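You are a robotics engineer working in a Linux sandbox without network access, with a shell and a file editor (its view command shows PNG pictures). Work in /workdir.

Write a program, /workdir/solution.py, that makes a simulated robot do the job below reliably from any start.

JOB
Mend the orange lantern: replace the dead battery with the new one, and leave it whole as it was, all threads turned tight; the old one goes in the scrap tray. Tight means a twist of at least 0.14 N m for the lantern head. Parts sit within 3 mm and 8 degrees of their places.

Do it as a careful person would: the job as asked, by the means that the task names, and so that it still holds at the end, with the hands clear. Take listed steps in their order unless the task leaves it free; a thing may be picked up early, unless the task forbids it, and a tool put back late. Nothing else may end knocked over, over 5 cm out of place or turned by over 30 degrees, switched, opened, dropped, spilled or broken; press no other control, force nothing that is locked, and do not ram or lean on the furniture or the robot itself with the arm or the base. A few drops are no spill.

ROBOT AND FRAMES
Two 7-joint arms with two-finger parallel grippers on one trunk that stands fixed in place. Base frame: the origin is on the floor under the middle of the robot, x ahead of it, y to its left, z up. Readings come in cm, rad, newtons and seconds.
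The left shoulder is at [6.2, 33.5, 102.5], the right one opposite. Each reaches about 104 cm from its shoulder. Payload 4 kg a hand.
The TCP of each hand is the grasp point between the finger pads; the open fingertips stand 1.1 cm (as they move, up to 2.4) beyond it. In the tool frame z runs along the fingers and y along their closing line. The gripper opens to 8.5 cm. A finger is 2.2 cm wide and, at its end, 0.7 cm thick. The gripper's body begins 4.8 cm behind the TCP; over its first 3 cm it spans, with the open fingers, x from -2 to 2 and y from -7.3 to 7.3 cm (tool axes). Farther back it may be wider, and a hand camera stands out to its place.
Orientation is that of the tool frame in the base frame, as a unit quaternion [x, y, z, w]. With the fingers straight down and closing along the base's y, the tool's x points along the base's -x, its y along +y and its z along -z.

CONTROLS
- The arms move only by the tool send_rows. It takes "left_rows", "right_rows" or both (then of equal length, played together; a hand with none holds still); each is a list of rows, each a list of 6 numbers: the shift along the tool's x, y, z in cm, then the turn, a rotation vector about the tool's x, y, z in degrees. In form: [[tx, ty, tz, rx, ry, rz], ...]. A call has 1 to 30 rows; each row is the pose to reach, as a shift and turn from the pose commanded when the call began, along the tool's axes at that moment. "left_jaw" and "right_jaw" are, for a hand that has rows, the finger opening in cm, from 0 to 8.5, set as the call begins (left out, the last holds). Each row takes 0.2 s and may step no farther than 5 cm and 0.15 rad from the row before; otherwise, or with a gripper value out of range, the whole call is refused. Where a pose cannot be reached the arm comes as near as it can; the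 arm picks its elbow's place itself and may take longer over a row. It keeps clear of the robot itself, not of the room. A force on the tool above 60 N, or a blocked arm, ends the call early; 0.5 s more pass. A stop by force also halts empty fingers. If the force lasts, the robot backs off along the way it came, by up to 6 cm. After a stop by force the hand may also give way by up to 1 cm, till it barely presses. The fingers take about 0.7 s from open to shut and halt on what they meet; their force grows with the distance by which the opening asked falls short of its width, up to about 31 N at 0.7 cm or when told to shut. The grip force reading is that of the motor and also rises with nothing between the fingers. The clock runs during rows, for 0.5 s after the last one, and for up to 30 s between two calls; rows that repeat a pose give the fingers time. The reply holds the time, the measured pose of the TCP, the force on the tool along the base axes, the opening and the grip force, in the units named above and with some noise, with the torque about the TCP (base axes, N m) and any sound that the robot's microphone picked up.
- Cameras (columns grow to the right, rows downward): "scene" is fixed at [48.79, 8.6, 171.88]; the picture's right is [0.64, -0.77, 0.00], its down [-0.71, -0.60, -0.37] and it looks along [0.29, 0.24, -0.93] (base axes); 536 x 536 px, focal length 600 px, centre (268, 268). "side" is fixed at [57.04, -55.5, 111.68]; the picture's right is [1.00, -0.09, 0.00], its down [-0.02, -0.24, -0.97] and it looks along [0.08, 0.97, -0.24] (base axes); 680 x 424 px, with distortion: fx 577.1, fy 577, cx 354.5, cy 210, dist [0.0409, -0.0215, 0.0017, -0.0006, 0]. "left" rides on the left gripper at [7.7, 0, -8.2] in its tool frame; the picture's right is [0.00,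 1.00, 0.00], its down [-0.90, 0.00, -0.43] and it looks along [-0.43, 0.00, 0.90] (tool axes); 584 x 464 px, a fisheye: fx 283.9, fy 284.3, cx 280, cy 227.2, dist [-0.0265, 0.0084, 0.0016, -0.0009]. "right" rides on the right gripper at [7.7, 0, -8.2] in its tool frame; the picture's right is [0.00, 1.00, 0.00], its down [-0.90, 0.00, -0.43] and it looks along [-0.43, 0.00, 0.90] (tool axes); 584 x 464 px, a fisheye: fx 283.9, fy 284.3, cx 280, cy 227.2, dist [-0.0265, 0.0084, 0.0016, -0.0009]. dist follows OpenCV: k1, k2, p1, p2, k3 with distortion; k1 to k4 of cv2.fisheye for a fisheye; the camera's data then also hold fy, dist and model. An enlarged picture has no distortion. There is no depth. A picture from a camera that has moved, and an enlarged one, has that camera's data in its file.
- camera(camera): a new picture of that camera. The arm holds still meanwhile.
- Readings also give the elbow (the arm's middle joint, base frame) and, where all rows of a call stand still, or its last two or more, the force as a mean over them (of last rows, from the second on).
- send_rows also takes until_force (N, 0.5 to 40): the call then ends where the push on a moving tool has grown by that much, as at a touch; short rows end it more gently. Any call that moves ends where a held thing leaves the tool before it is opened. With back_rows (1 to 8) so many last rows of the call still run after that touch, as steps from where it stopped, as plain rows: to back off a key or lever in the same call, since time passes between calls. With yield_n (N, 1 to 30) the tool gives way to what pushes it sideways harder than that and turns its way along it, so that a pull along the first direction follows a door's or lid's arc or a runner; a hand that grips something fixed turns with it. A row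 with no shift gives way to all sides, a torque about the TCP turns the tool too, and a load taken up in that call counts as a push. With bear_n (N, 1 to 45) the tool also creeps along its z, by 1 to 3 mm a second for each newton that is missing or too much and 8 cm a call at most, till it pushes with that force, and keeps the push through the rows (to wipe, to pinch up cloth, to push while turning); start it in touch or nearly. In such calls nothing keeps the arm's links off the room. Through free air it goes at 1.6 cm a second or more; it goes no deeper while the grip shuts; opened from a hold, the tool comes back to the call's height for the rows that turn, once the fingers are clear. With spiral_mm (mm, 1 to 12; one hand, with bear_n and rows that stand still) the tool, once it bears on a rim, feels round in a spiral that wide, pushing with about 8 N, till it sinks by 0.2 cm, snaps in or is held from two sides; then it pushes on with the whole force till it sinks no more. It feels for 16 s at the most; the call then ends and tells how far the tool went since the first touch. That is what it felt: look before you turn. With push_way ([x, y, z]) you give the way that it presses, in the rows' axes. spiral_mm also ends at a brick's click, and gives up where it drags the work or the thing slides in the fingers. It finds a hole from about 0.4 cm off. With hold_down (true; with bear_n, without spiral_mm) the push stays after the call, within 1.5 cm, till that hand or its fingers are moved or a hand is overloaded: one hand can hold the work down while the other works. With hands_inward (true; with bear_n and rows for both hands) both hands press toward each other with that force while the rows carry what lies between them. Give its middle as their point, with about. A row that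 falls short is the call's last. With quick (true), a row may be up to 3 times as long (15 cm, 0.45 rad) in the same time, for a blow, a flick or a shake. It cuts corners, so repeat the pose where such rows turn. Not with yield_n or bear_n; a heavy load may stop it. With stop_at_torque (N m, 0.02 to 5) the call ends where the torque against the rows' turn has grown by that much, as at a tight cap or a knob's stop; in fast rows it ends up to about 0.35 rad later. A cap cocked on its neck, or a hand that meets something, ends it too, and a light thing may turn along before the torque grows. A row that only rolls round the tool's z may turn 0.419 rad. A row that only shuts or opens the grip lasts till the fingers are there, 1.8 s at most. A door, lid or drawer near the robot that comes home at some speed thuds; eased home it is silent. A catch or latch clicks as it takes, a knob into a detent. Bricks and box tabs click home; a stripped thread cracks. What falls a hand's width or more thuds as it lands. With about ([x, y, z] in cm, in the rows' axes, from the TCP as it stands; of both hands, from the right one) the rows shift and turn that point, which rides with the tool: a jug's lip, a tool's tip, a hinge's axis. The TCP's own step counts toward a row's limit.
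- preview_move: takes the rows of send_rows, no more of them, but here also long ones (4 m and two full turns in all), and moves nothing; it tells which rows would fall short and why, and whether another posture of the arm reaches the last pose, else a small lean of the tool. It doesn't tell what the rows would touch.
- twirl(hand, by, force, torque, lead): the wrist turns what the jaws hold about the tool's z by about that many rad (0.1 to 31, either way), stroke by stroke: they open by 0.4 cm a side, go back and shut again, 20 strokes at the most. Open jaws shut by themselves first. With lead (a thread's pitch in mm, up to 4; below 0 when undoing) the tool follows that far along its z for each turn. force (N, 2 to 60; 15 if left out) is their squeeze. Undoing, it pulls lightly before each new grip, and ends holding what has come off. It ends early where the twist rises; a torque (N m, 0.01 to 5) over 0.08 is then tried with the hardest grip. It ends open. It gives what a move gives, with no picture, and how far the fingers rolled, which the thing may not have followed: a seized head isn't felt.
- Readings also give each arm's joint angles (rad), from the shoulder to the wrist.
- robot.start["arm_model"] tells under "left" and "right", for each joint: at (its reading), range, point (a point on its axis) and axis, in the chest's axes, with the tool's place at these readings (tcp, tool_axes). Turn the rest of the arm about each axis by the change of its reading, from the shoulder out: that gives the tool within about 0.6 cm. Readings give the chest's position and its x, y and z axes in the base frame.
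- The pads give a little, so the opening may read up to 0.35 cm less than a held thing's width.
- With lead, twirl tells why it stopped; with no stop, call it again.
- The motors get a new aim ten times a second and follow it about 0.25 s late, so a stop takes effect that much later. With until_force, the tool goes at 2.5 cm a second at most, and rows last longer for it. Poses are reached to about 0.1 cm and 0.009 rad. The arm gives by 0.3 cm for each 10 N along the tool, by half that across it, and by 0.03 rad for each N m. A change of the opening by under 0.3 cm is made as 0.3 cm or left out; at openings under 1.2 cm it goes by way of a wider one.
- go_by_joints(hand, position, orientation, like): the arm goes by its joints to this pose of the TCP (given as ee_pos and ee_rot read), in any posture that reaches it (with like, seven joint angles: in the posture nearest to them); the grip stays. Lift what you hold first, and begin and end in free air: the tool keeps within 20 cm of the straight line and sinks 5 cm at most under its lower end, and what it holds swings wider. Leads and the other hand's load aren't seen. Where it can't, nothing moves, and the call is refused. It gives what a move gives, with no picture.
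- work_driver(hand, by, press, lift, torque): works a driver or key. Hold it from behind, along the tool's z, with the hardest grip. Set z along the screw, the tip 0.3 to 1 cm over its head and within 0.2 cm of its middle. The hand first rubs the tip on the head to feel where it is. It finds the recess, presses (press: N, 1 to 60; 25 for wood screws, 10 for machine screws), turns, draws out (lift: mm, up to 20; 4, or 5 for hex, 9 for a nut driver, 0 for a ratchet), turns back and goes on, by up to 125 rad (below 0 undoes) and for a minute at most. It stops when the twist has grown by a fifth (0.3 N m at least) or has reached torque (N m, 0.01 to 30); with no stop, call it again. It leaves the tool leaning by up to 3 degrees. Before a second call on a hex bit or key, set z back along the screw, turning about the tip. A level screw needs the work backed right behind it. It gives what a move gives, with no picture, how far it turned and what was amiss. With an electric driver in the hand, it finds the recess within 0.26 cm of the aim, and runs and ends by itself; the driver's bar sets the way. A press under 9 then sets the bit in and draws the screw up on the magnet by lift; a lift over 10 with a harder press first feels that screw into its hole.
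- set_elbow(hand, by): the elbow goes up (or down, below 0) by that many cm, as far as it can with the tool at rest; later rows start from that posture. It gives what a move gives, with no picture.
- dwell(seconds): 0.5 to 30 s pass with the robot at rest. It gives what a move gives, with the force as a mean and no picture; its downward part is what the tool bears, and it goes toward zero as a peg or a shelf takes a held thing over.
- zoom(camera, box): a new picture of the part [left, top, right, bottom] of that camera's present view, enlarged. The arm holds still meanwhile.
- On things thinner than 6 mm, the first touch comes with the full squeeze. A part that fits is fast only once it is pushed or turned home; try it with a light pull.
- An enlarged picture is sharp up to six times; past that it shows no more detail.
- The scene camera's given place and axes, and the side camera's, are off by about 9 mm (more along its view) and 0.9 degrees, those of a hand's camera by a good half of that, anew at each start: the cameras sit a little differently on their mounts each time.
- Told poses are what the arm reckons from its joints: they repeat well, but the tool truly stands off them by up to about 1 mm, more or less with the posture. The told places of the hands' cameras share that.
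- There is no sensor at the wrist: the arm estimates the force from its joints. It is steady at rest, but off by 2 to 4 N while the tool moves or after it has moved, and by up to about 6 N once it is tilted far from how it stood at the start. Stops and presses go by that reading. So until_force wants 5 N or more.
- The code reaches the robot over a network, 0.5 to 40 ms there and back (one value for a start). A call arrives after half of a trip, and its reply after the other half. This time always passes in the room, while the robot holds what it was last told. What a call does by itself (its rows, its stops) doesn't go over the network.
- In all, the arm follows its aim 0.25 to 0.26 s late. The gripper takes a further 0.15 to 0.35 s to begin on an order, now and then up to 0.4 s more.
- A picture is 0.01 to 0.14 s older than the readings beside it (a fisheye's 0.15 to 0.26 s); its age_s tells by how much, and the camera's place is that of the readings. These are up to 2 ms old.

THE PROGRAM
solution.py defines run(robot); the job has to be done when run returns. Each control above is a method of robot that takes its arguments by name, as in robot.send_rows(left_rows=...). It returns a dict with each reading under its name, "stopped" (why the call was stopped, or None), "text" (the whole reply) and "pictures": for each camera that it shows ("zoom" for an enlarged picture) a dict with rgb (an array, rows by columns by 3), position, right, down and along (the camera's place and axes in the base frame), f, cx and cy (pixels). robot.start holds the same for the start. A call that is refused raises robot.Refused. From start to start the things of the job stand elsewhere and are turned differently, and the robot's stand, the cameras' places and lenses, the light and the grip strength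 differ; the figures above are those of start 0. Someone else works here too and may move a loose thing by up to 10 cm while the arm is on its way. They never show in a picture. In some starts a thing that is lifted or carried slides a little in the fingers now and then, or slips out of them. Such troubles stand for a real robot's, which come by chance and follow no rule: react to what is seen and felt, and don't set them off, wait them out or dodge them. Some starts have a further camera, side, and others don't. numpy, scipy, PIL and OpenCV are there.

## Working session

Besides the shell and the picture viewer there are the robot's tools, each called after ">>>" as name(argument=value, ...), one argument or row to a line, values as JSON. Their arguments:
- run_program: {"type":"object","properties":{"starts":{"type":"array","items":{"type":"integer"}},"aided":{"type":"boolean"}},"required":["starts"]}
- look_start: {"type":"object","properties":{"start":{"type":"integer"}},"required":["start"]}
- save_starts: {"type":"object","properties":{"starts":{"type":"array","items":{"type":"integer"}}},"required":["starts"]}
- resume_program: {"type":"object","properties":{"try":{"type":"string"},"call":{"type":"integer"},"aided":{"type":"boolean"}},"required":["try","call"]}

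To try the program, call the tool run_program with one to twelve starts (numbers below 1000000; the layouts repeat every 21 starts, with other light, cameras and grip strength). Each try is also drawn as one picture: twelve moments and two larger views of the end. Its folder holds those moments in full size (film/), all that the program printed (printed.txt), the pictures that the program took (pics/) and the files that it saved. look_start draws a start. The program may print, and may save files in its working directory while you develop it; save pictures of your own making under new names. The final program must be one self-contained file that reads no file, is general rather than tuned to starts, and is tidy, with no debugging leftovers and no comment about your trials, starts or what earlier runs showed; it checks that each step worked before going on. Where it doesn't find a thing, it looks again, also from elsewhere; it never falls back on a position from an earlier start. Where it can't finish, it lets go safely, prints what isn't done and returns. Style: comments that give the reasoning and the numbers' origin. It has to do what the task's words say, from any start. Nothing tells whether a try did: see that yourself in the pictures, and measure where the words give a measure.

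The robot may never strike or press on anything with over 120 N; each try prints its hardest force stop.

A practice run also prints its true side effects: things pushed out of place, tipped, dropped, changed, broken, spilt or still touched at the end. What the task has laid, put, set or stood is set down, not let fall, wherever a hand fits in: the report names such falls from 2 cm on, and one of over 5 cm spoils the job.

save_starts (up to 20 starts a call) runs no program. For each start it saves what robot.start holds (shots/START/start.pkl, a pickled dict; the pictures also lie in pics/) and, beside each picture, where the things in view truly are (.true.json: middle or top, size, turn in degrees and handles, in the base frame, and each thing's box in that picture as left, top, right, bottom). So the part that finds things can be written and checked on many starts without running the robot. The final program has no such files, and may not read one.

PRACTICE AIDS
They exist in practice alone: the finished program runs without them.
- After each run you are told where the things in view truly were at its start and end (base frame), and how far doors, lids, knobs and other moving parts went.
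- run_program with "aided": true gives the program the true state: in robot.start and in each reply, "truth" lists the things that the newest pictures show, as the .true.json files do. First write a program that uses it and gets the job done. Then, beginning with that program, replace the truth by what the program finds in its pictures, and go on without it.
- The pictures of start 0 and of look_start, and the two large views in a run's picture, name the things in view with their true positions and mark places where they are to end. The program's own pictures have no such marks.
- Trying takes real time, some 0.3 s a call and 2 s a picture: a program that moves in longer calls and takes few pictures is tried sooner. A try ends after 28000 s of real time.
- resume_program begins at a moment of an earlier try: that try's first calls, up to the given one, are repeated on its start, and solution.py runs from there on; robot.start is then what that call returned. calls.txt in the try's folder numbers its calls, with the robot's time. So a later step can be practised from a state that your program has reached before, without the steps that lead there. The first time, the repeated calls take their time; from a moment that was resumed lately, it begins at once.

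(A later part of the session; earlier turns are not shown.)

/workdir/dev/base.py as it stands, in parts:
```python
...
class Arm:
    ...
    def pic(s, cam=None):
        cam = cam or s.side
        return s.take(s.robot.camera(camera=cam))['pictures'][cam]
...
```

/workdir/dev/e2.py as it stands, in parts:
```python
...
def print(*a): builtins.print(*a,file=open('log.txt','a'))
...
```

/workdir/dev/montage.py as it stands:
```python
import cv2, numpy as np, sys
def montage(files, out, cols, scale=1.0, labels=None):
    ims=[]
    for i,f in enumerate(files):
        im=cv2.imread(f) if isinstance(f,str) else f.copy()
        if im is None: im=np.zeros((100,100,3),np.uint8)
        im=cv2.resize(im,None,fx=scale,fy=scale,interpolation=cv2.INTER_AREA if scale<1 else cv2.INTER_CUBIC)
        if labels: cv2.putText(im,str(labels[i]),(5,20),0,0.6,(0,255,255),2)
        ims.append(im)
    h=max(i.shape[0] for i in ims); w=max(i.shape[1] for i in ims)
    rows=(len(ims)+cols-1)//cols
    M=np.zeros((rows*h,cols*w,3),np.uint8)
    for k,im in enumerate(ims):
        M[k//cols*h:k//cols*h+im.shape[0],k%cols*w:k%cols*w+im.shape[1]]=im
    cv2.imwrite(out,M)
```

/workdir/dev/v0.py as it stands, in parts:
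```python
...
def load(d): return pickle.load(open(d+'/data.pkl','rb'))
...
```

View /workdir/dev/m1.png

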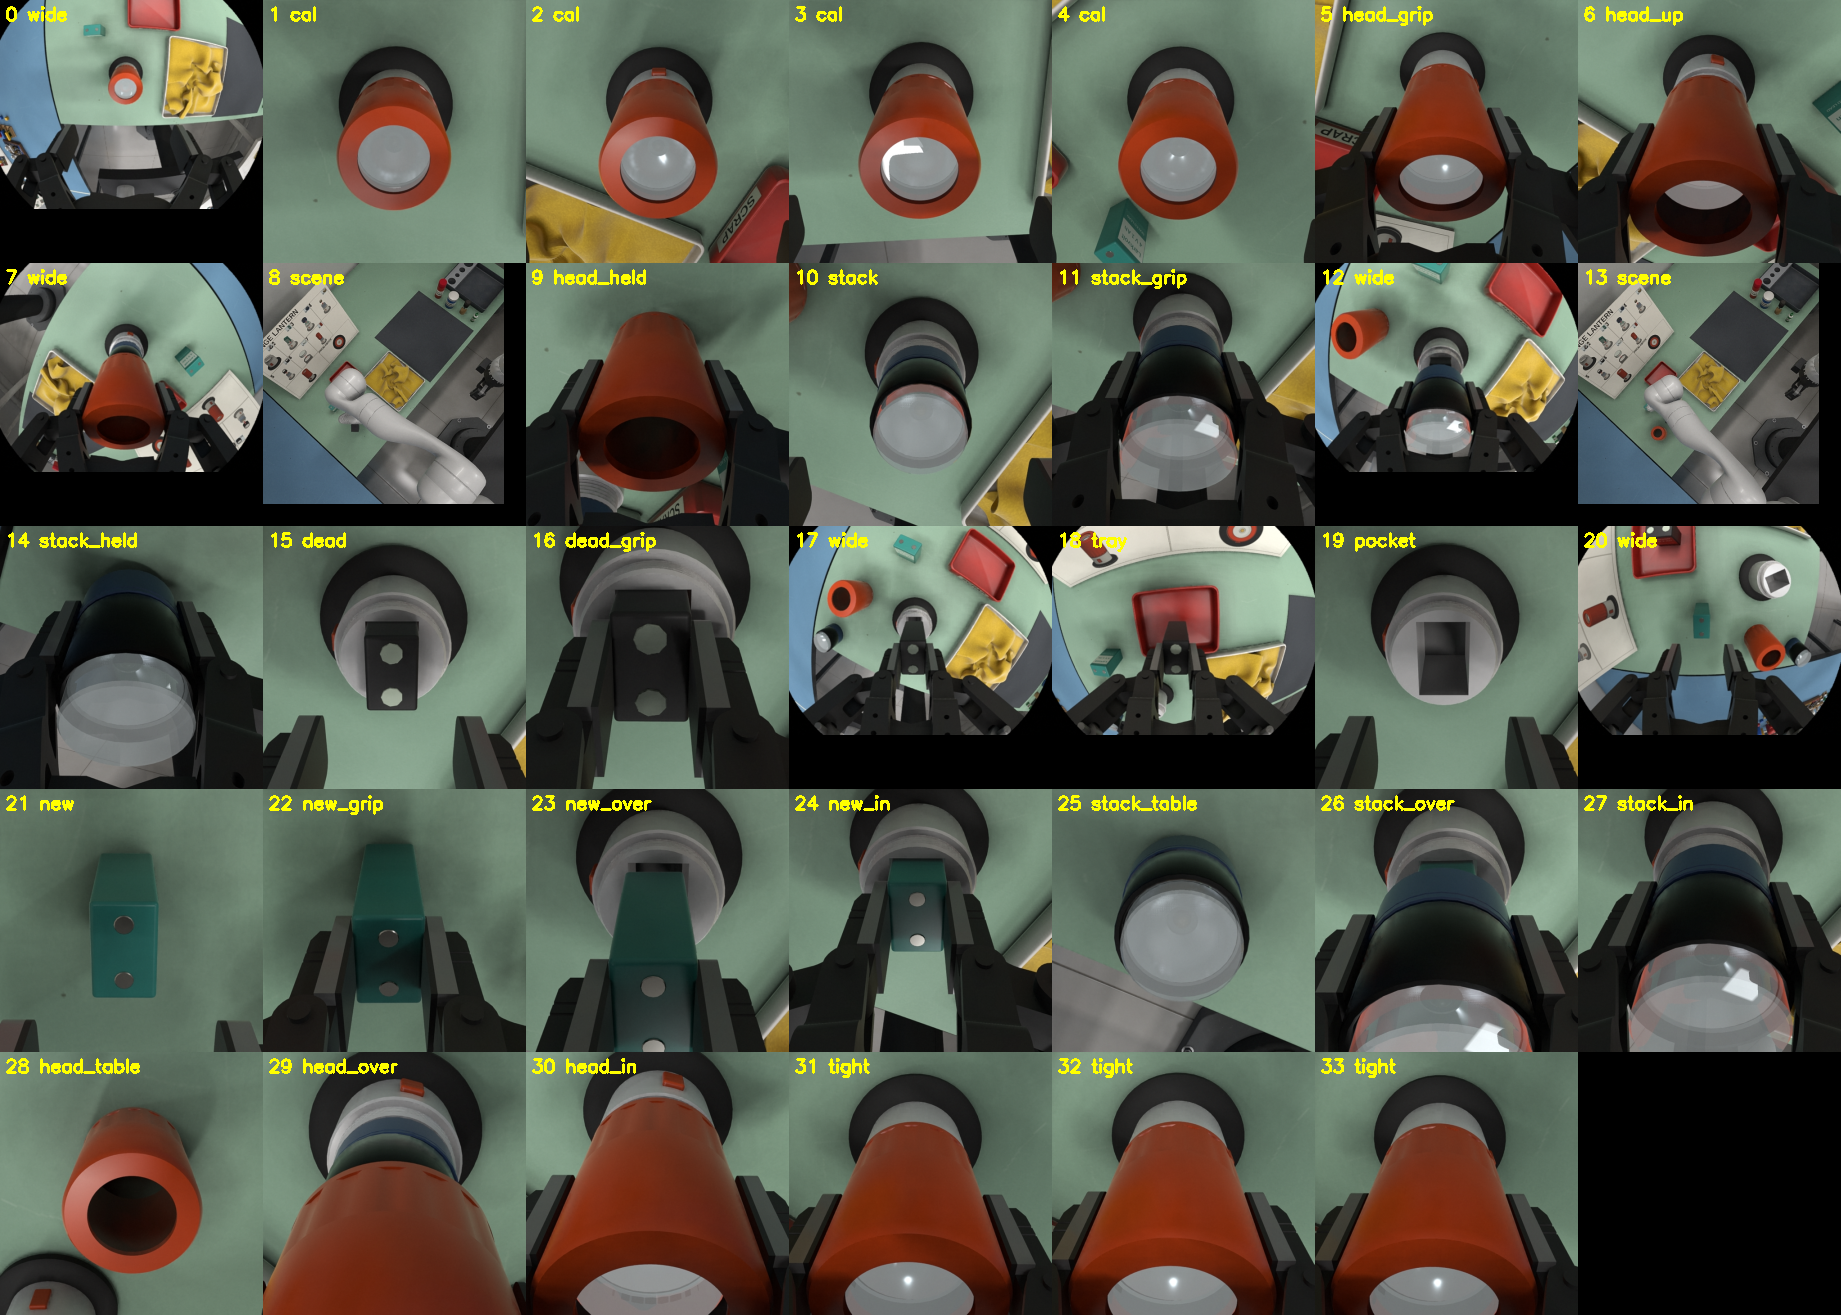

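View /workdir/dev/m2.png

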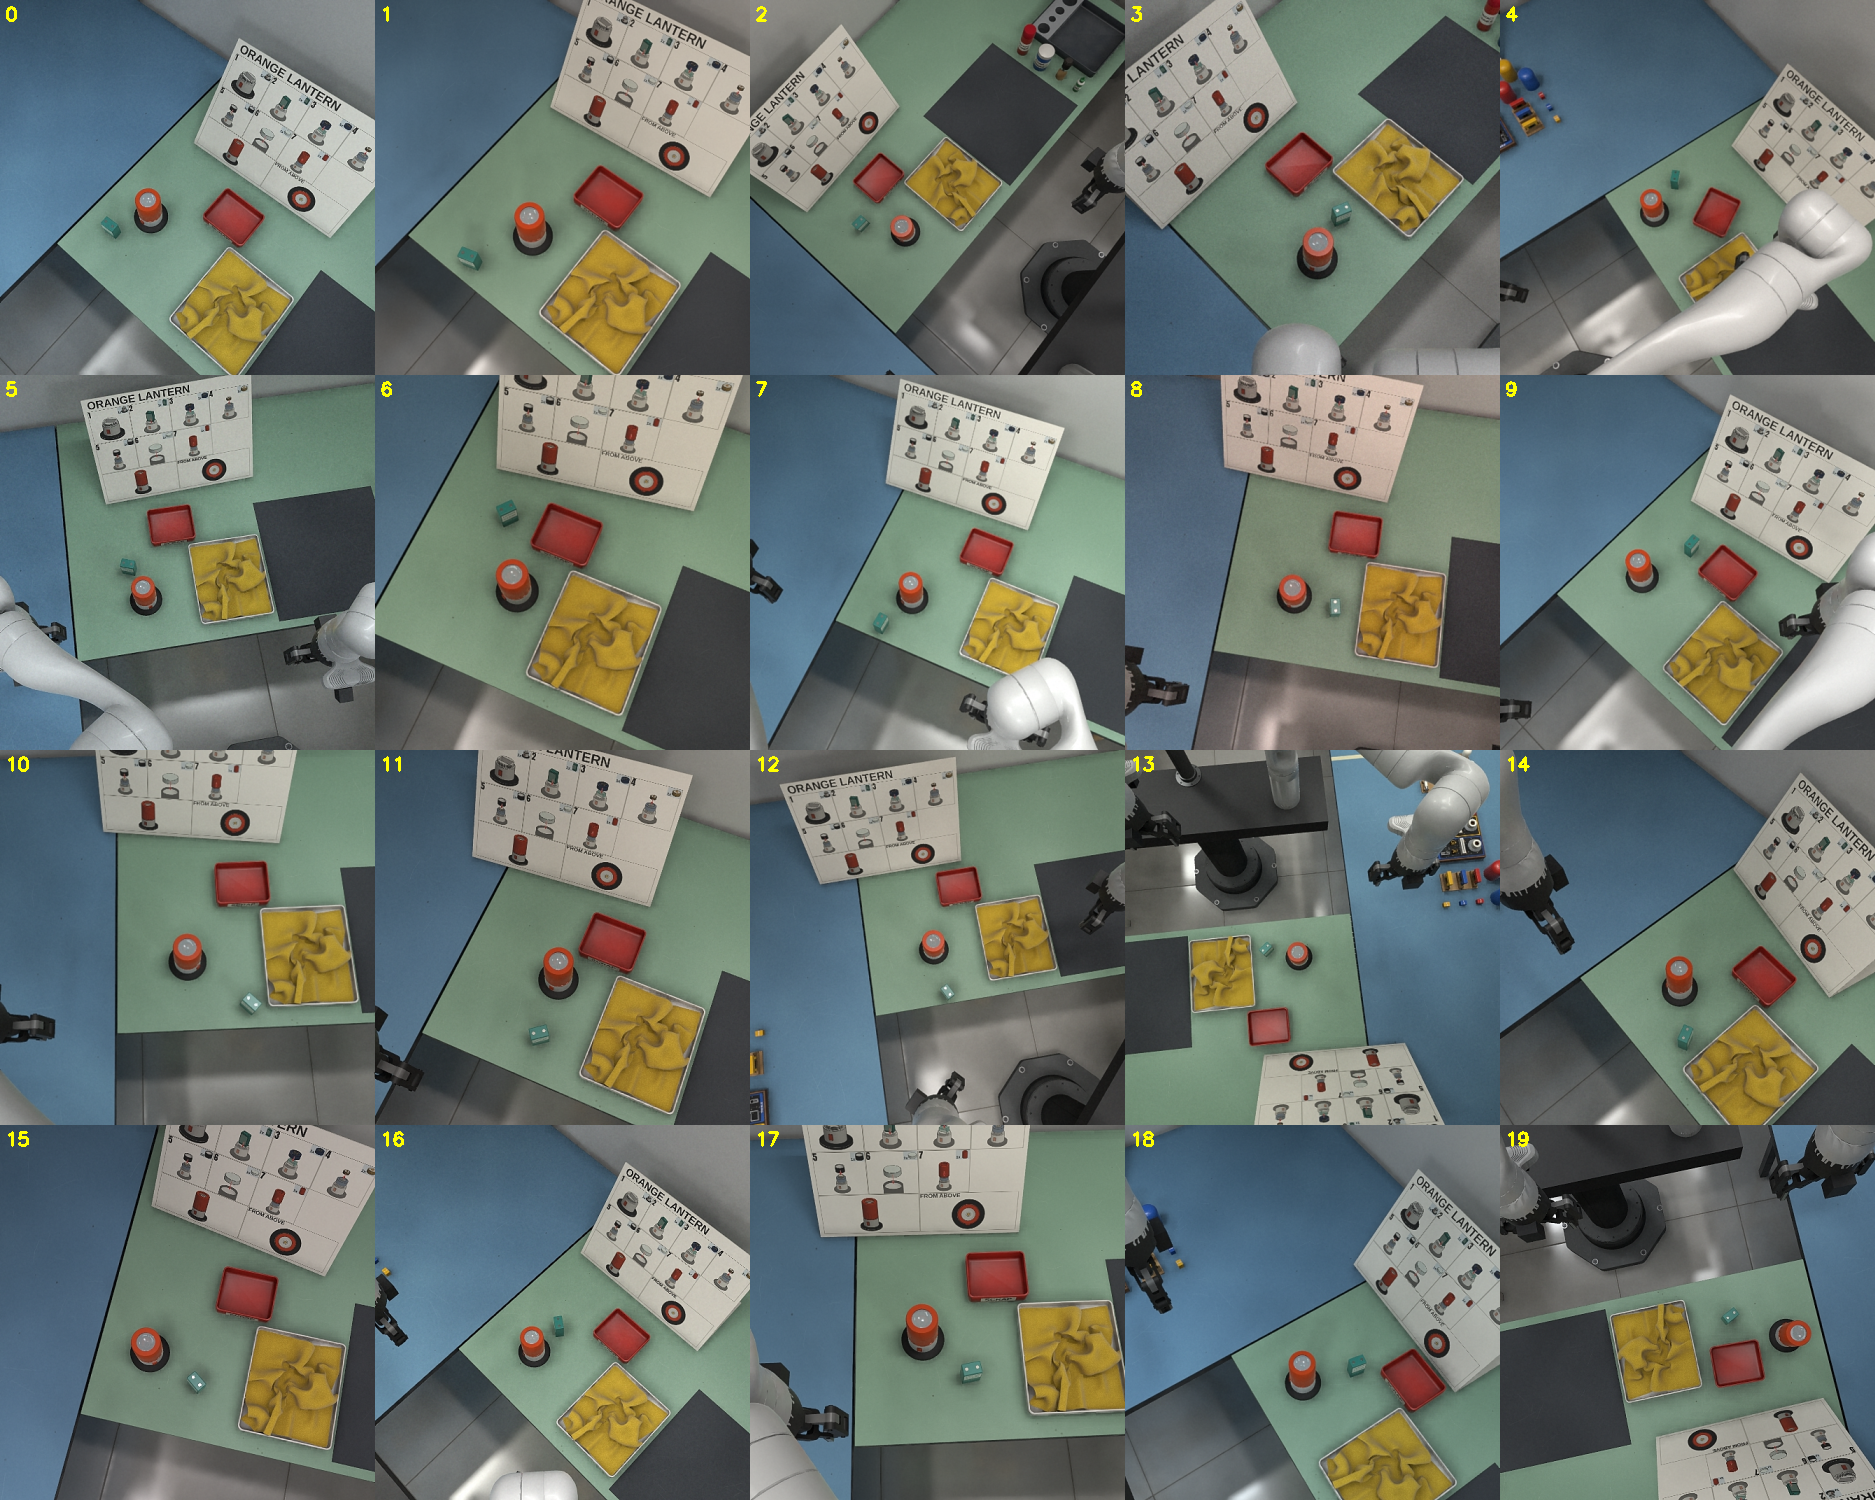

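```bash
cd /workdir; cat > dev/col.py <<'E'
import sys; sys.path.insert(0,'/workdir/dev')
from v0 import *
import json
def project(pic, P):
    v=(np.asarray(P,float)-pic['position'])@np.array([pic['right'],pic['down'],pic['along']]).T
    if pic.get('model')=='fisheye':
        r=np.hypot(v[...,0],v[...,1]); th=np.arctan2(r,v[...,2]); k=pic['dist']
        s=th*(1+k[0]*th**2+k[1]*th**4+k[2]*th**6+k[3]*th**8)/np.maximum(r,1e-9)
    else: s=1/np.maximum(v[...,2],1e-3)
    return v[...,:2]*s[...,None]*[pic['f'],pic.get('fy',pic['f'])]+[pic['cx'],pic['cy']]
items=[]
for i in range(20):
    s=pickle.load(open(f'shots/{i}/start.pkl','rb')); T={t['name']:t for t in json.load(open(f'shots/{i}/pics/000_scene.true.json'))['things']}
    items.append((f's{i}',s['pictures']['scene'],T))
for d in sorted(glob.glob('runs/018*'))+['runs/015_start1']:
    try: D=load(d)
    except: continue
    items.append((d[-7:],D[0][1],D[0][3]))
def q(a): return '%4.0f%4.0f%4.0f'%tuple(np.percentile(a,[10,50,90]))
for n,p,T in items:
    hsv=cv2.cvtColor(cv2.GaussianBlur(p['rgb'],(0,0),1).astype(np.float32)/255,cv2.COLOR_RGB2HSV); H=(hsv[...,0]+60)%360-60; S=hsv[...,1]*100; V=hsv[...,2]*255
    out=n.ljust(8)
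    g=(H>76)&(H<164)&(S>10)&(S<50)&(V>60); out+='bench H%s S%s |'%(q(H[g]),q(S[g]))
    for name,cond in (('lantern head',(H<40)&(S>35)),('scrap tray inside',(H<40)&(S>35)),('new battery',(H>np.median(H[g])+18)&(H<200))):
        if name not in T: continue
        c=np.array(T[name].get('centre',T[name].get('top'))); u=project(p,c); r=np.linalg.norm(u-project(p,c+[0,3.5,0]))
        Y,X=np.indices(H.shape); m=(np.hypot(X-u[0],Y-u[1])<r)&cond
        if m.sum(): out+=' %s H%s S%s |'%(name[:4],q(H[m]),q(S[m]))
    print(out)
E
python dev/col.py
```

```text
s0      bench H 145 148 150 S  19  20  22 | lant H  12  14  17 S  50  79  82 | scra H   0   1   2 S  49  57  63 | new  H 167 172 175 S  38  50  56 |
s1      bench H 114 117 120 S  15  16  17 | lant H  13  14  17 S  49  75  84 | scra H   3   3   4 S  66  69  72 | new  H 142 159 169 S  22  41  52 |
s2      bench H 123 127 130 S  15  17  19 | lant H  10  11  15 S  40  54  63 | scra H   3   3   4 S  45  53  60 | new  H 147 164 169 S  25  35  47 |
s3      bench H 133 137 139 S  16  18  20 | lant H   8  10  15 S  45  57  70 | scra H   1   2   3 S  48  54  63 | new  H 156 166 172 S  24  33  39 |
s4      bench H 117 120 125 S  15  16  18 | lant H  12  14  16 S  46  72  83 | scra H   3   3   4 S  61  71  75 | new  H 144 163 169 S  26  46  54 |
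s5      bench H 141 143 146 S  19  21  23 | lant H  11  14  17 S  47  69  77 | scra H   1   2   3 S  57  62  64 | new  H 162 171 174 S  35  46  54 |
s6      bench H 110 114 117 S  16  18  19 | lant H  12  13  18 S  50  76  82 | scra H   3   4   5 S  59  65  69 | new  H 138 156 167 S  23  41  55 |
s7      bench H 130 132 134 S  17  19  20 | lant H  12  14  17 S  45  70  81 | scra H   3   3   4 S  60  66  67 | new  H 153 165 170 S  28  40  51 |
s8      bench H  93  97 101 S  14  16  17 | lant H   9  10  14 S  44  67  73 | scra H   2   3   4 S  53  60  71 | new  H 124 150 157 S  11  16  21 |
s9      bench H 129 131 133 S  16  17  19 | lant H  13  14  16 S  46  72  84 | scra H   2   3   4 S  64  66  69 | new  H 153 163 170 S  30  46  54 |
s10     bench H 132 134 136 S  17  19  20 | lant H  11  13  16 S  44  68  76 | scra H   2   3   4 S  57  63  65 | new  H 154 167 170 S  13  21  26 |
s11     bench H 120 123 125 S  15  16  17 | lant H  12  13  18 S  50  79  83 | scra H   2   3   3 S  56  64  68 | new  H 145 162 168 S  22  33  37 |
s12     bench H 120 123 125 S  15  16  18 | lant H  11  12  16 S  44  63  72 | scra H   3   3   4 S  52  61  64 | new  H 145 159 163 S  12  20  23 |
s13     bench H 125 129 131 S  17  18  20 | lant H  11  12  18 S  44  61  66 | scra H   3   4   5 S  43  46  50 | new  H 151 161 167 S  24  31  37 |
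s14     bench H 125 128 131 S  16  18  19 | lant H  13  14  17 S  51  77  85 | scra H   2   3   4 S  63  67  71 | new  H 151 163 169 S  26  41  46 |
s15     bench H 127 130 133 S  14  16  17 | lant H  11  12  14 S  50  76  80 | scra H   1   1   2 S  48  56  62 | new  H 153 170 173 S  16  26  29 |
s16     bench H 129 132 135 S  16  17  19 | lant H  13  14  16 S  47  73  82 | scra H   2   3   3 S  58  64  67 | new  H 155 165 171 S  32  46  54 |
s17     bench H 125 128 130 S  16  18  19 | lant H  12  14  16 S  51  76  82 | scra H   3   3   3 S  57  64  66 | new  H 150 162 168 S  24  35  38 |
s18     bench H 144 146 148 S  20  22  23 | lant H  13  14  17 S  51  79  83 | scra H   1   2   2 S  54  62  67 | new  H 165 171 174 S  39  49  59 |
s19     bench H 131 135 137 S  16  18  19 | lant H  12  13  15 S  47  74  81 | scra H   2   2   3 S  46  55  61 | new  H 157 167 170 S  26  37  40 |
start10 bench H 123 126 128 S  16  17  18 | lant H  11  14  18 S  47  66  78 | scra H   4   5   5 S  45  49  59 | new  H 150 159 168 S  12  41  55 |
start11 bench H 144 146 148 S  18  19  20 | lant H   9  12  14 S  47  66  75 | scra H   1   1   2 S  37  42  47 | new  H 167 173 175 S  34  49  53 |
start13 bench H 120 124 128 S  13  14  15 | lant H  10  12  16 S  46  67  78 | scra H   2   2   3 S  52  60  61 | new  H 148 165 172 S  24  41  48 |
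start14 bench H 147 149 151 S  18  20  21 | lant H   9  13  16 S  40  61  73 | scra H   0   1   2 S  37  41  51 | new  H 169 174 176 S  34  49  53 |
start15 bench H 122 125 128 S  14  15  16 | lant H  10  12  16 S  47  67  75 | scra H   3   3   3 S  53  60  65 | new  H 150 162 170 S  27  46  52 |
_start2 bench H 128 132 135 S  14  16  17 | lant H   9  13  15 S  46  70  79 | scra H   2   3   3 S  45  52  56 | new  H 153 170 172 S  30  46  53 |
_start3 bench H  80  84  87 S  16  17  18 | lant H  10  12  15 S  48  72  80 | scra H   4   4   5 S  54  62  66 | new  H 120 149 159 S  16  26  35 |
_start5 bench H 125 128 131 S  14  15  17 | lant H  10  13  17 S  46  69  79 | scra H   2   3   4 S  52  59  61 | new  H 153 168 171 S  26  40  44 |
_start7 bench H 147 149 152 S  19  20  21 | lant H   9  13  15 S  39  65  75 | scra H   1   2   3 S  47  56  59 | new  H 170 179 196 S   7  17  50 |
_start8 bench H 150 152 154 S  16  17  19 | lant H   8  12  15 S  43  64  74 | scra H  -3  -2   0 S  38  42  53 | new  H 172 177 178 S  34  49  53 |
_start1 bench H 123 127 129 S  15  16  17 | lant H  10  13  17 S  47  69  79 | scra H   3   4   4 S  44  49  55 | new  H 150 160 169 S  21  39  47 |
```

```bash
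cd /workdir; cat > dev/col2.py <<'E'
exec(open('dev/col.py').read().split('def q(')[0])
def wb(rgb):
    sm=cv2.GaussianBlur(rgb,(0,0),1).astype(np.float32)
    hsv=cv2.cvtColor(sm/255,cv2.COLOR_RGB2HSV)
    g=(hsv[...,0]>65)&(hsv[...,0]<170)&(hsv[...,1]>.09)&(hsv[...,1]<.35)&(hsv[...,2]>.3)
    return sm*(np.array([125,150,129])/np.median(sm[g],axis=0)).astype(np.float32)
ims=[]
for n,p,T in [items[i] for i in (0,2,8,10,12,15,19,20,21,26,28,29)]:
    im=wb(p['rgb']); hsv=cv2.cvtColor(im/255,cv2.COLOR_RGB2HSV); H=(hsv[...,0]+60)%360-60; S=hsv[...,1]; V=hsv[...,2]
    o=(im*.35).astype(np.uint8)
    op=lambda m: cv2.morphologyEx(m.astype(np.uint8),cv2.MORPH_OPEN,np.ones((3,3),np.uint8))>0
    o[op((H>95)&(H<150)&(S>.09)&(S<.28)&(V>.22))]=(0,110,0)
    o[op((H>6.5)&(H<24)&(S>.42)&(V>.15))]=(255,160,0)
    o[op((H>-12)&(H<=6.5)&(S>.3)&(V>.15))]=(255,0,60)
    o[op((H>152)&(H<190)&(S>.14)&(V>.15))]=(0,255,255)
    ims.append(o[:,:,::-1])
montage(ims,'dev/m1.png',4,0.8)
E
python dev/col2.py
```

```text
(no output)
```

View /workdir/dev/m1.png

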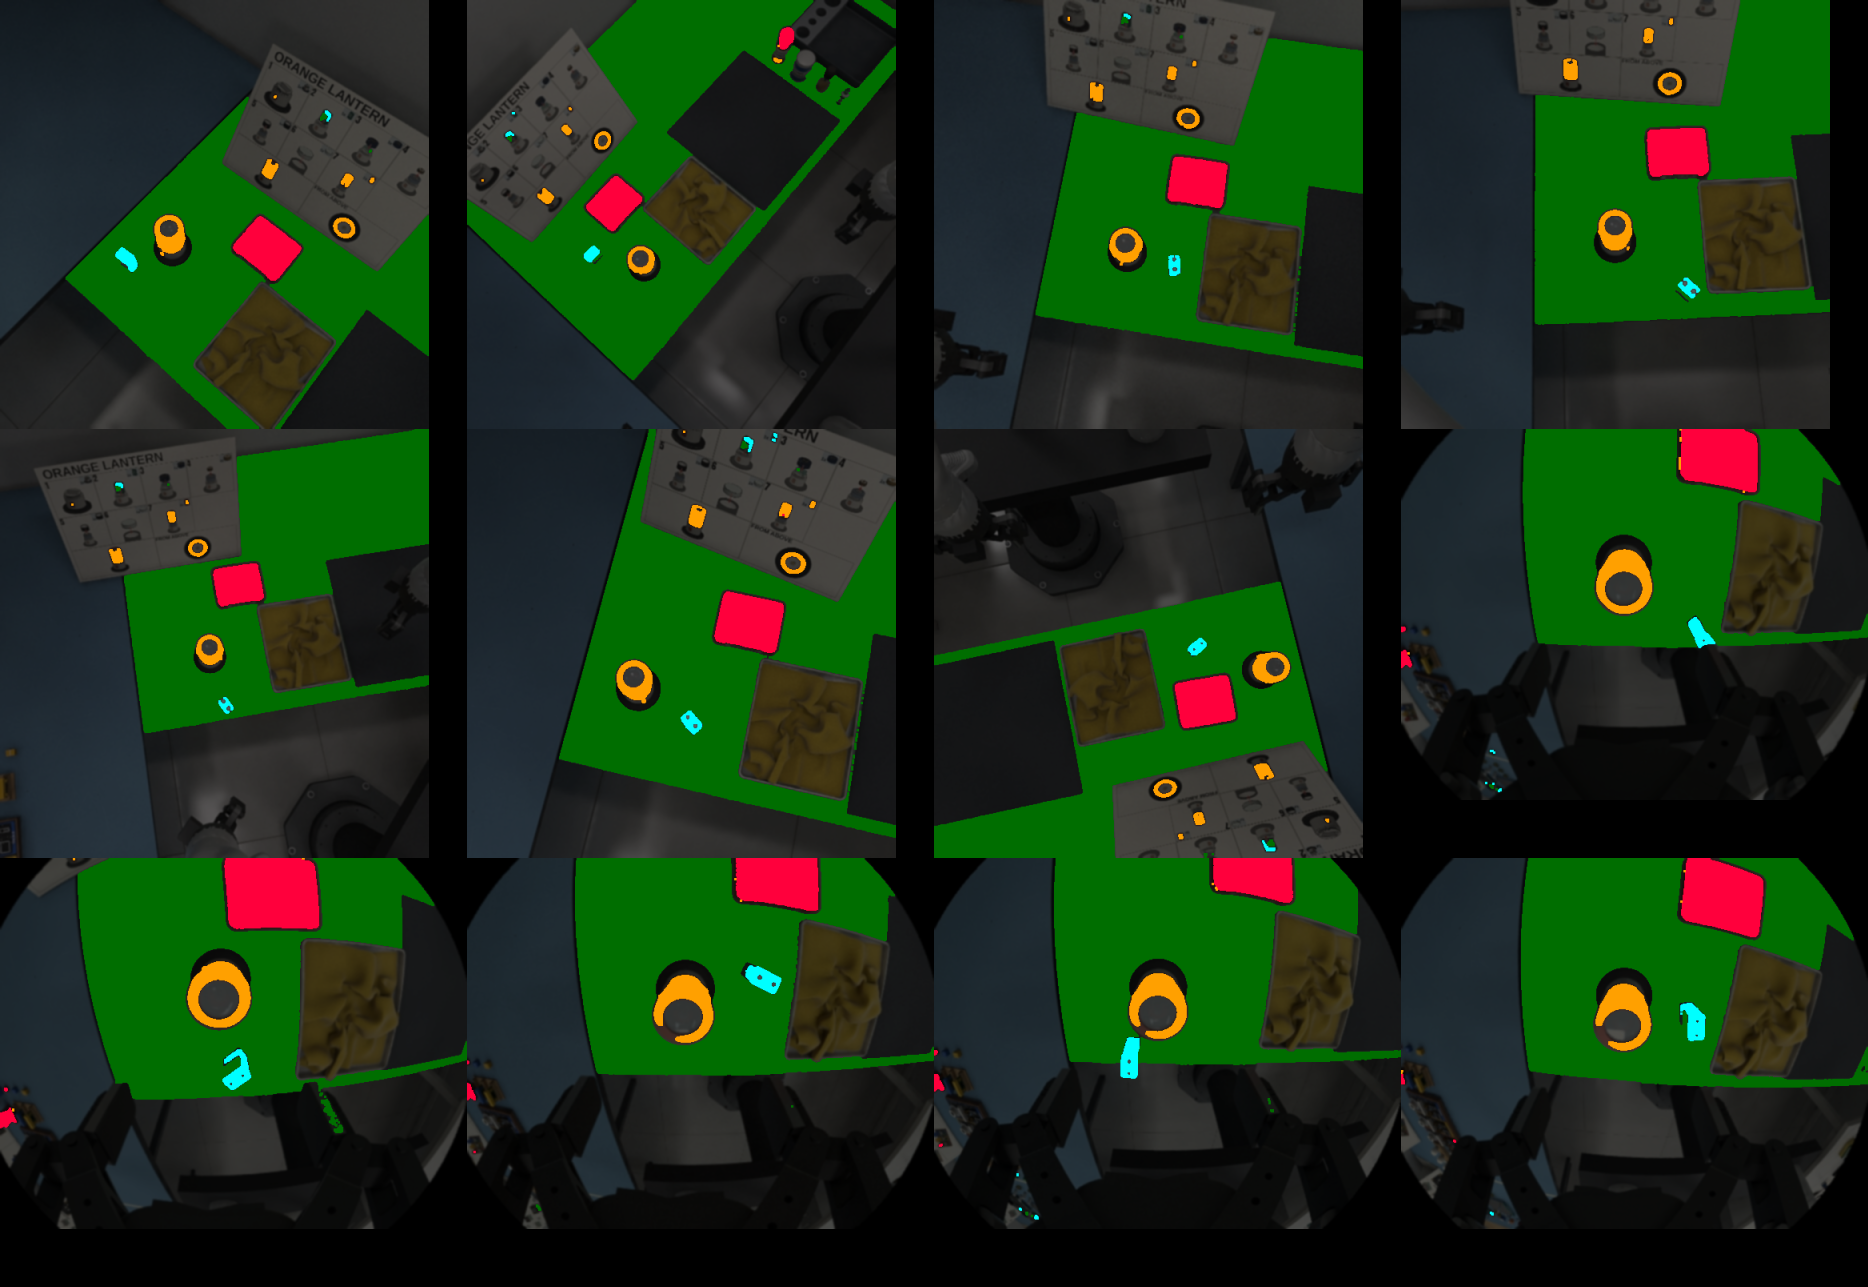

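```bash
cd /workdir; cat > dev/v1.py <<'E'
import sys; sys.path.insert(0,'/workdir/dev')
import cv2, numpy as np, math, pickle, glob
from scipy.spatial.transform import Rotation as Rot
from scipy.optimize import least_squares
from scipy.ndimage import map_coordinates
from montage import montage
np.set_printoptions(precision=3, suppress=True, linewidth=170)
def load(d): return pickle.load(open(d+'/data.pkl','rb'))
RUNS=[d for d in sorted(glob.glob('/workdir/runs/018*'))+['/workdir/runs/015_start1'] if d[-6:] not in('start4','start9')]
EDGE={'dark':(-.6,-.4,0),'orange':(1,-1,0),'hole':(-1,1,0),'white':(.5,0,.5),'any':None}
def rings(*rz,n=60):
    a=np.arange(n)*2*np.pi/n
    return np.vstack([np.c_[r*np.cos(a),r*np.sin(a),np.full(n,z)] for r,z in rz])
def box(x,y,z): return np.array([[a,b,c] for a in x for b in y for c in z],float)
def posed(parts,at,R=Rot.identity()): return [(R.apply(V)+at,c) for V,c in parts]
def fingers(gap):
    phi=math.asin((gap/2-.59)/5.715); tip=2.4-5.715*(1-math.cos(phi)); g=gap/2
    out=[(box((-2.2,2.2),(-7.3,7.3),(-7,-4.3)),None)]
    for s in (1,-1):
        out+=[(box((-1.15,1.15),(s*(g-.03),s*(g+.85)),(tip,tip-4)),None),(np.vstack([box((-1.5,1.5),(s*(g+.7),s*(g+2.2)),(tip-2,tip-4)),box((-2,2),(s*.5,s*7.3),(-4.8,))]),None)]
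    return out
class View:
    def __init__(s,p,mount=np.zeros(6),r=None,side='left'):
        s.p=p; s.rgb=cv2.GaussianBlur(p['rgb'].astype(np.float32),(0,0),1.0); s.remount(mount); s.hand=[]
        if r is not None:
            s.tcp=np.array(r[side+'_ee_pos']); s.R=Rot.from_quat(r[side+'_ee_rot']); s.hand=posed(fingers(r[side+'_finger_gap']),s.tcp,s.R)
    def remount(s,m):
        A=np.array([s.p['right'],s.p['down'],s.p['along']]); s.at=np.array(s.p['position'])+m[:3]@A; s.A=Rot.from_rotvec(m[3:]).as_matrix().T@A
    def project(s,P):
        p=s.p; v=(P-s.at)@s.A.T
        if p.get('model')=='fisheye':
            r=np.hypot(v[...,0],v[...,1]); th=np.arctan2(r,v[...,2]); k=th*np.polyval([*p['dist'][::-1],1],th**2)/np.maximum(r,1e-9)
        else: k=1/np.maximum(v[...,2],.5)
        return v[...,:2]*k[...,None]*[p['f'],p.get('fy',p['f'])]+[p['cx'],p['cy']]
    def paint(s,parts):
        M=np.full(s.rgb.shape[:2],-1,np.int16)
        for k,(V,c) in enumerate(parts+s.hand): cv2.fillConvexPoly(M,cv2.convexHull(np.clip(s.project(V),-4000,4000).round().astype(np.int32)),k)
        return M
    def trace(s,parts,reach,step=6):
        top=cv2.dilate(s.paint(parts),np.ones((7,7),np.uint8)); h,w=top.shape; out=[]; base=0
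        d=np.arange(-reach-2,reach+3)
        for k,(V,c) in enumerate(parts):
            base+=len(V)
            if c is None: continue
            U=s.project(V); H=cv2.convexHull(U.astype(np.float32),returnPoints=False)[:,0]
            u=U[H]; e=np.roll(u,-1,0)-u; l=np.hypot(*e.T); cum=np.r_[0,np.cumsum(l)]
            a=np.arange(step/2,cum[-1],step); i=np.searchsorted(cum,a)-1; t=(a-cum[i])/l[i]
            q=u[i]+e[i]*t[:,None]; n=np.c_[e[i,1],-e[i,0]]/l[i,None]
            ok=(q>4).all(1)&(q<[w-5,h-5]).all(1); ok[ok]=top[q[ok,1].astype(int),q[ok,0].astype(int)]<=k
            if not ok.any(): continue
            i,t,q,n=i[ok],t[ok],q[ok],n[ok]
            S=(q[:,None]+n[:,None]*d[:,None]).astype(np.float32)
            prof=cv2.remap(s.rgb,S[...,0],S[...,1],cv2.INTER_LINEAR,borderMode=cv2.BORDER_REPLICATE); g=(prof[:,:-2]-prof[:,2:])/2
            g=np.linalg.norm(g,axis=2)*.7 if EDGE[c] is None else g@np.float32(EDGE[c])
            peak=(g[:,1:-1]>=g[:,:-2])&(g[:,1:-1]>g[:,2:])
            b=np.argmax(peak*np.sqrt(np.maximum(g[:,1:-1],0))*np.exp(-.5*(d[2:-2]/reach)**2),1)+1; r=np.arange(len(b)); g0,g1,g2=g[r,b-1],g[r,b],g[r,b+1]
            off=d[1:-1][b]+np.clip(.5*(g0-g2)/np.minimum(g0-2*g1+g2,-1e-6),-1,1); good=(g1>2)&peak[r,b-1]
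            o=base-len(V); out.append((o+H[i],o+np.roll(H,-1)[i],t,n,q+n*off[:,None],good,np.full(len(t),k)))
        return [np.concatenate(c) for c in zip(*out)]
    def misses(s,parts,E):
        i,j,t,n,x,good,_=E; U=s.project(np.vstack([V for V,_ in parts]))
        return ((U[i]*(1-t[:,None])+U[j]*t[:,None]-x)*n).sum(1)
    def draw(s,parts,reach=4):
        im=s.p['rgb'][:,:,::-1].copy(); E=s.trace(parts,reach)
        for V,c in s.hand: cv2.polylines(im,[cv2.convexHull(np.clip(s.project(V),-4000,4000).round().astype(np.int32))],True,(255,0,255),1)
        r=s.misses(parts,E)
        for x,n,e,g in zip(E[4],E[3],r,E[5]): cv2.circle(im,tuple((x+n*e).round().astype(int)),1,(0,255,0) if abs(e)<1 and g else (0,255,255) if abs(e)<2 and g else (0,0,255),-1)
        return im
def fit(views,model,x0,spread,reaches=(12,6,3)):
    x=np.array(x0,float); spread=np.array(spread,float)
    for reach in reaches:
        E=[v.trace(model(x,v),reach) for v in views]
        f=lambda x: np.concatenate([v.misses(model(x,v),e)*e[5] for v,e in zip(views,E)]+[(x-x0)/spread])
        x=least_squares(f,x,loss='cauchy',f_scale=reach/4,x_scale=spread,max_nfev=15).x
    r=f(x)[:-len(x)]; g=np.concatenate([e[5] for e in E])
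    return x,np.mean(g&(abs(r)<1.5)),np.median(abs(r[g]))
def T(t,n): return np.array(t[n].get('centre',t[n].get('top')),float)
E
cat > dev/t1.py <<'E'
from v1 import *
def lantern(d): return [(rings((d[0],0),(d[0],d[1])),'dark'),(rings((2.75,.8),(2.75,5)),None),(rings((d[2],d[3]),(d[2],d[4]),(d[5],12.1)),'orange'),(rings((d[6],12.1)),'hole')]
d0=np.array([4.2,.8,2.85,4.85,12.0,2.8,1.8]); ims=[]
for R in RUNS:
    D=load(R); V=[View(p,r=r) for tag,p,r,t in D[1:5]]; L=T(D[1][3],'lantern head')
    def model(x,v): v.remount(x[2:8]); return posed(lantern(x[8:] if len(x)>8 else d0),np.r_[x[:2],74])
    x,s,m=fit(V,model,np.r_[L[:2],np.zeros(6)],[1,1,.5,.5,.5,.01,.01,.01],(40,20,10,5,3))
    print(R[-7:],x[:2]-L[:2],x[2:5],np.degrees(x[5:]),round(s,2),round(m,2))
    y,s,m=fit(V,model,np.r_[x,d0],[1,1,.5,.5,.5,.01,.01,.01]+[.1]*7,(5,3,3))
    print('       ',y[:2]-L[:2],y[2:5],np.degrees(y[5:8]),round(s,2),round(m,2),y[8:])
    if len(ims)<8: ims+=[v.draw(model(x,v)) for v in V]
montage(ims,'/workdir/dev/m1.png',4,.8)
E
cd dev; time python t1.py
```

```text
start10 [ 0.034 -0.048] [-0.075  0.341 -0.808] [-0.086  0.555 -1.511] 0.83 0.61
        [ 0.033 -0.047] [-0.07   0.274 -0.668] [-0.221  0.54  -1.486] 0.98 0.34 [ 4.14   1.182  2.847  4.986 11.835  2.731  1.804]
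start11 [-0.069  0.03 ] [0.511 0.185 0.811] [ 0.358 -0.169  0.499] 0.85 0.5
        [-0.066  0.032] [0.496 0.161 0.951] [ 0.407 -0.112  0.357] 0.89 0.27 [ 4.185  0.837  2.847  4.854 11.827  2.718  1.795]
start13 [ 0.043 -0.039] [-0.237 -0.057 -0.601] [-0.508  1.511 -1.888] 0.89 0.56
        [ 0.042 -0.037] [-0.705 -0.039 -0.482] [-0.4    2.971 -4.94 ] 0.99 0.26 [ 4.213  0.752  2.862  4.788 11.811  2.718  1.801]
start14 [-0.076  0.057] [ 0.258  0.24  -0.895] [-0.327 -0.75   0.211] 0.92 0.53
        [-0.079  0.056] [ 0.232  0.227 -0.728] [-0.296 -0.672  0.054] 1.0 0.22 [ 4.169  0.984  2.844  4.871 11.836  2.708  1.796]
start15 [0.007 0.079] [-0.189 -0.19   0.125] [ 0.094  0.108 -0.282] 0.92 0.47
        [0.008 0.078] [-0.183 -0.189  0.195] [ 0.201  0.093 -0.267] 0.99 0.17 [ 4.22   0.706  2.863  4.788 11.829  2.732  1.805]
_start2 [ 0.138 -0.084] [1.724 0.338 0.934] [-0.477 -5.57  10.932] 0.76 0.77
        [ 0.134 -0.097] [1.781 0.319 1.096] [-0.441 -5.772 11.385] 0.85 0.46 [ 4.179  0.911  2.849  4.863 11.822  2.701  1.795]
_start3 [-0.006  0.089] [0.192 0.251 0.415] [-0.377  1.657 -2.849] 0.91 0.6
        [-0.008  0.093] [0.1   0.244 0.555] [-0.29   1.971 -3.494] 1.0 0.2 [ 4.192  0.843  2.853  4.836 11.828  2.713  1.799]
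_start5 [-0.072 -0.019] [-0.171 -0.044  0.66 ] [0.407 0.389 0.097] 0.87 0.51
        [-0.072 -0.017] [-0.193 -0.075  0.783] [ 0.387  0.463 -0.072] 0.99 0.27 [ 4.173  0.95   2.853  4.909 11.818  2.722  1.801]
_start7 [-0.008  0.022] [-0.3    0.556 -0.155] [-0.588  0.985 -2.372] 0.88 0.58
        [-0.01  0.02] [-0.53   0.532 -0.007] [-0.604  1.78  -4.03 ] 0.99 0.22 [ 4.172  1.009  2.852  4.896 11.821  2.72   1.802]
_start8 [0.004 0.067] [ 0.368 -0.694 -0.968] [-0.566 -0.458  0.322] 0.9 0.62
        [0.003 0.069] [ 0.268 -0.723 -0.881] [-0.564 -0.174 -0.305] 0.99 0.25 [ 4.19   0.914  2.861  4.856 11.818  2.728  1.808]
_start1 [ 0.098 -0.043] [ 0.031  0.076 -0.467] [ 0.23   0.408 -1.088] 0.91 0.58
        [ 0.108 -0.039] [-0.42   0.071 -0.469] [ 0.275  1.819 -4.118] 0.98 0.26 [ 4.228  0.748  2.877  4.814 11.815  2.745  1.813]
real	0m7.200s
user	0m13.285s
sys	0m0.112s
```

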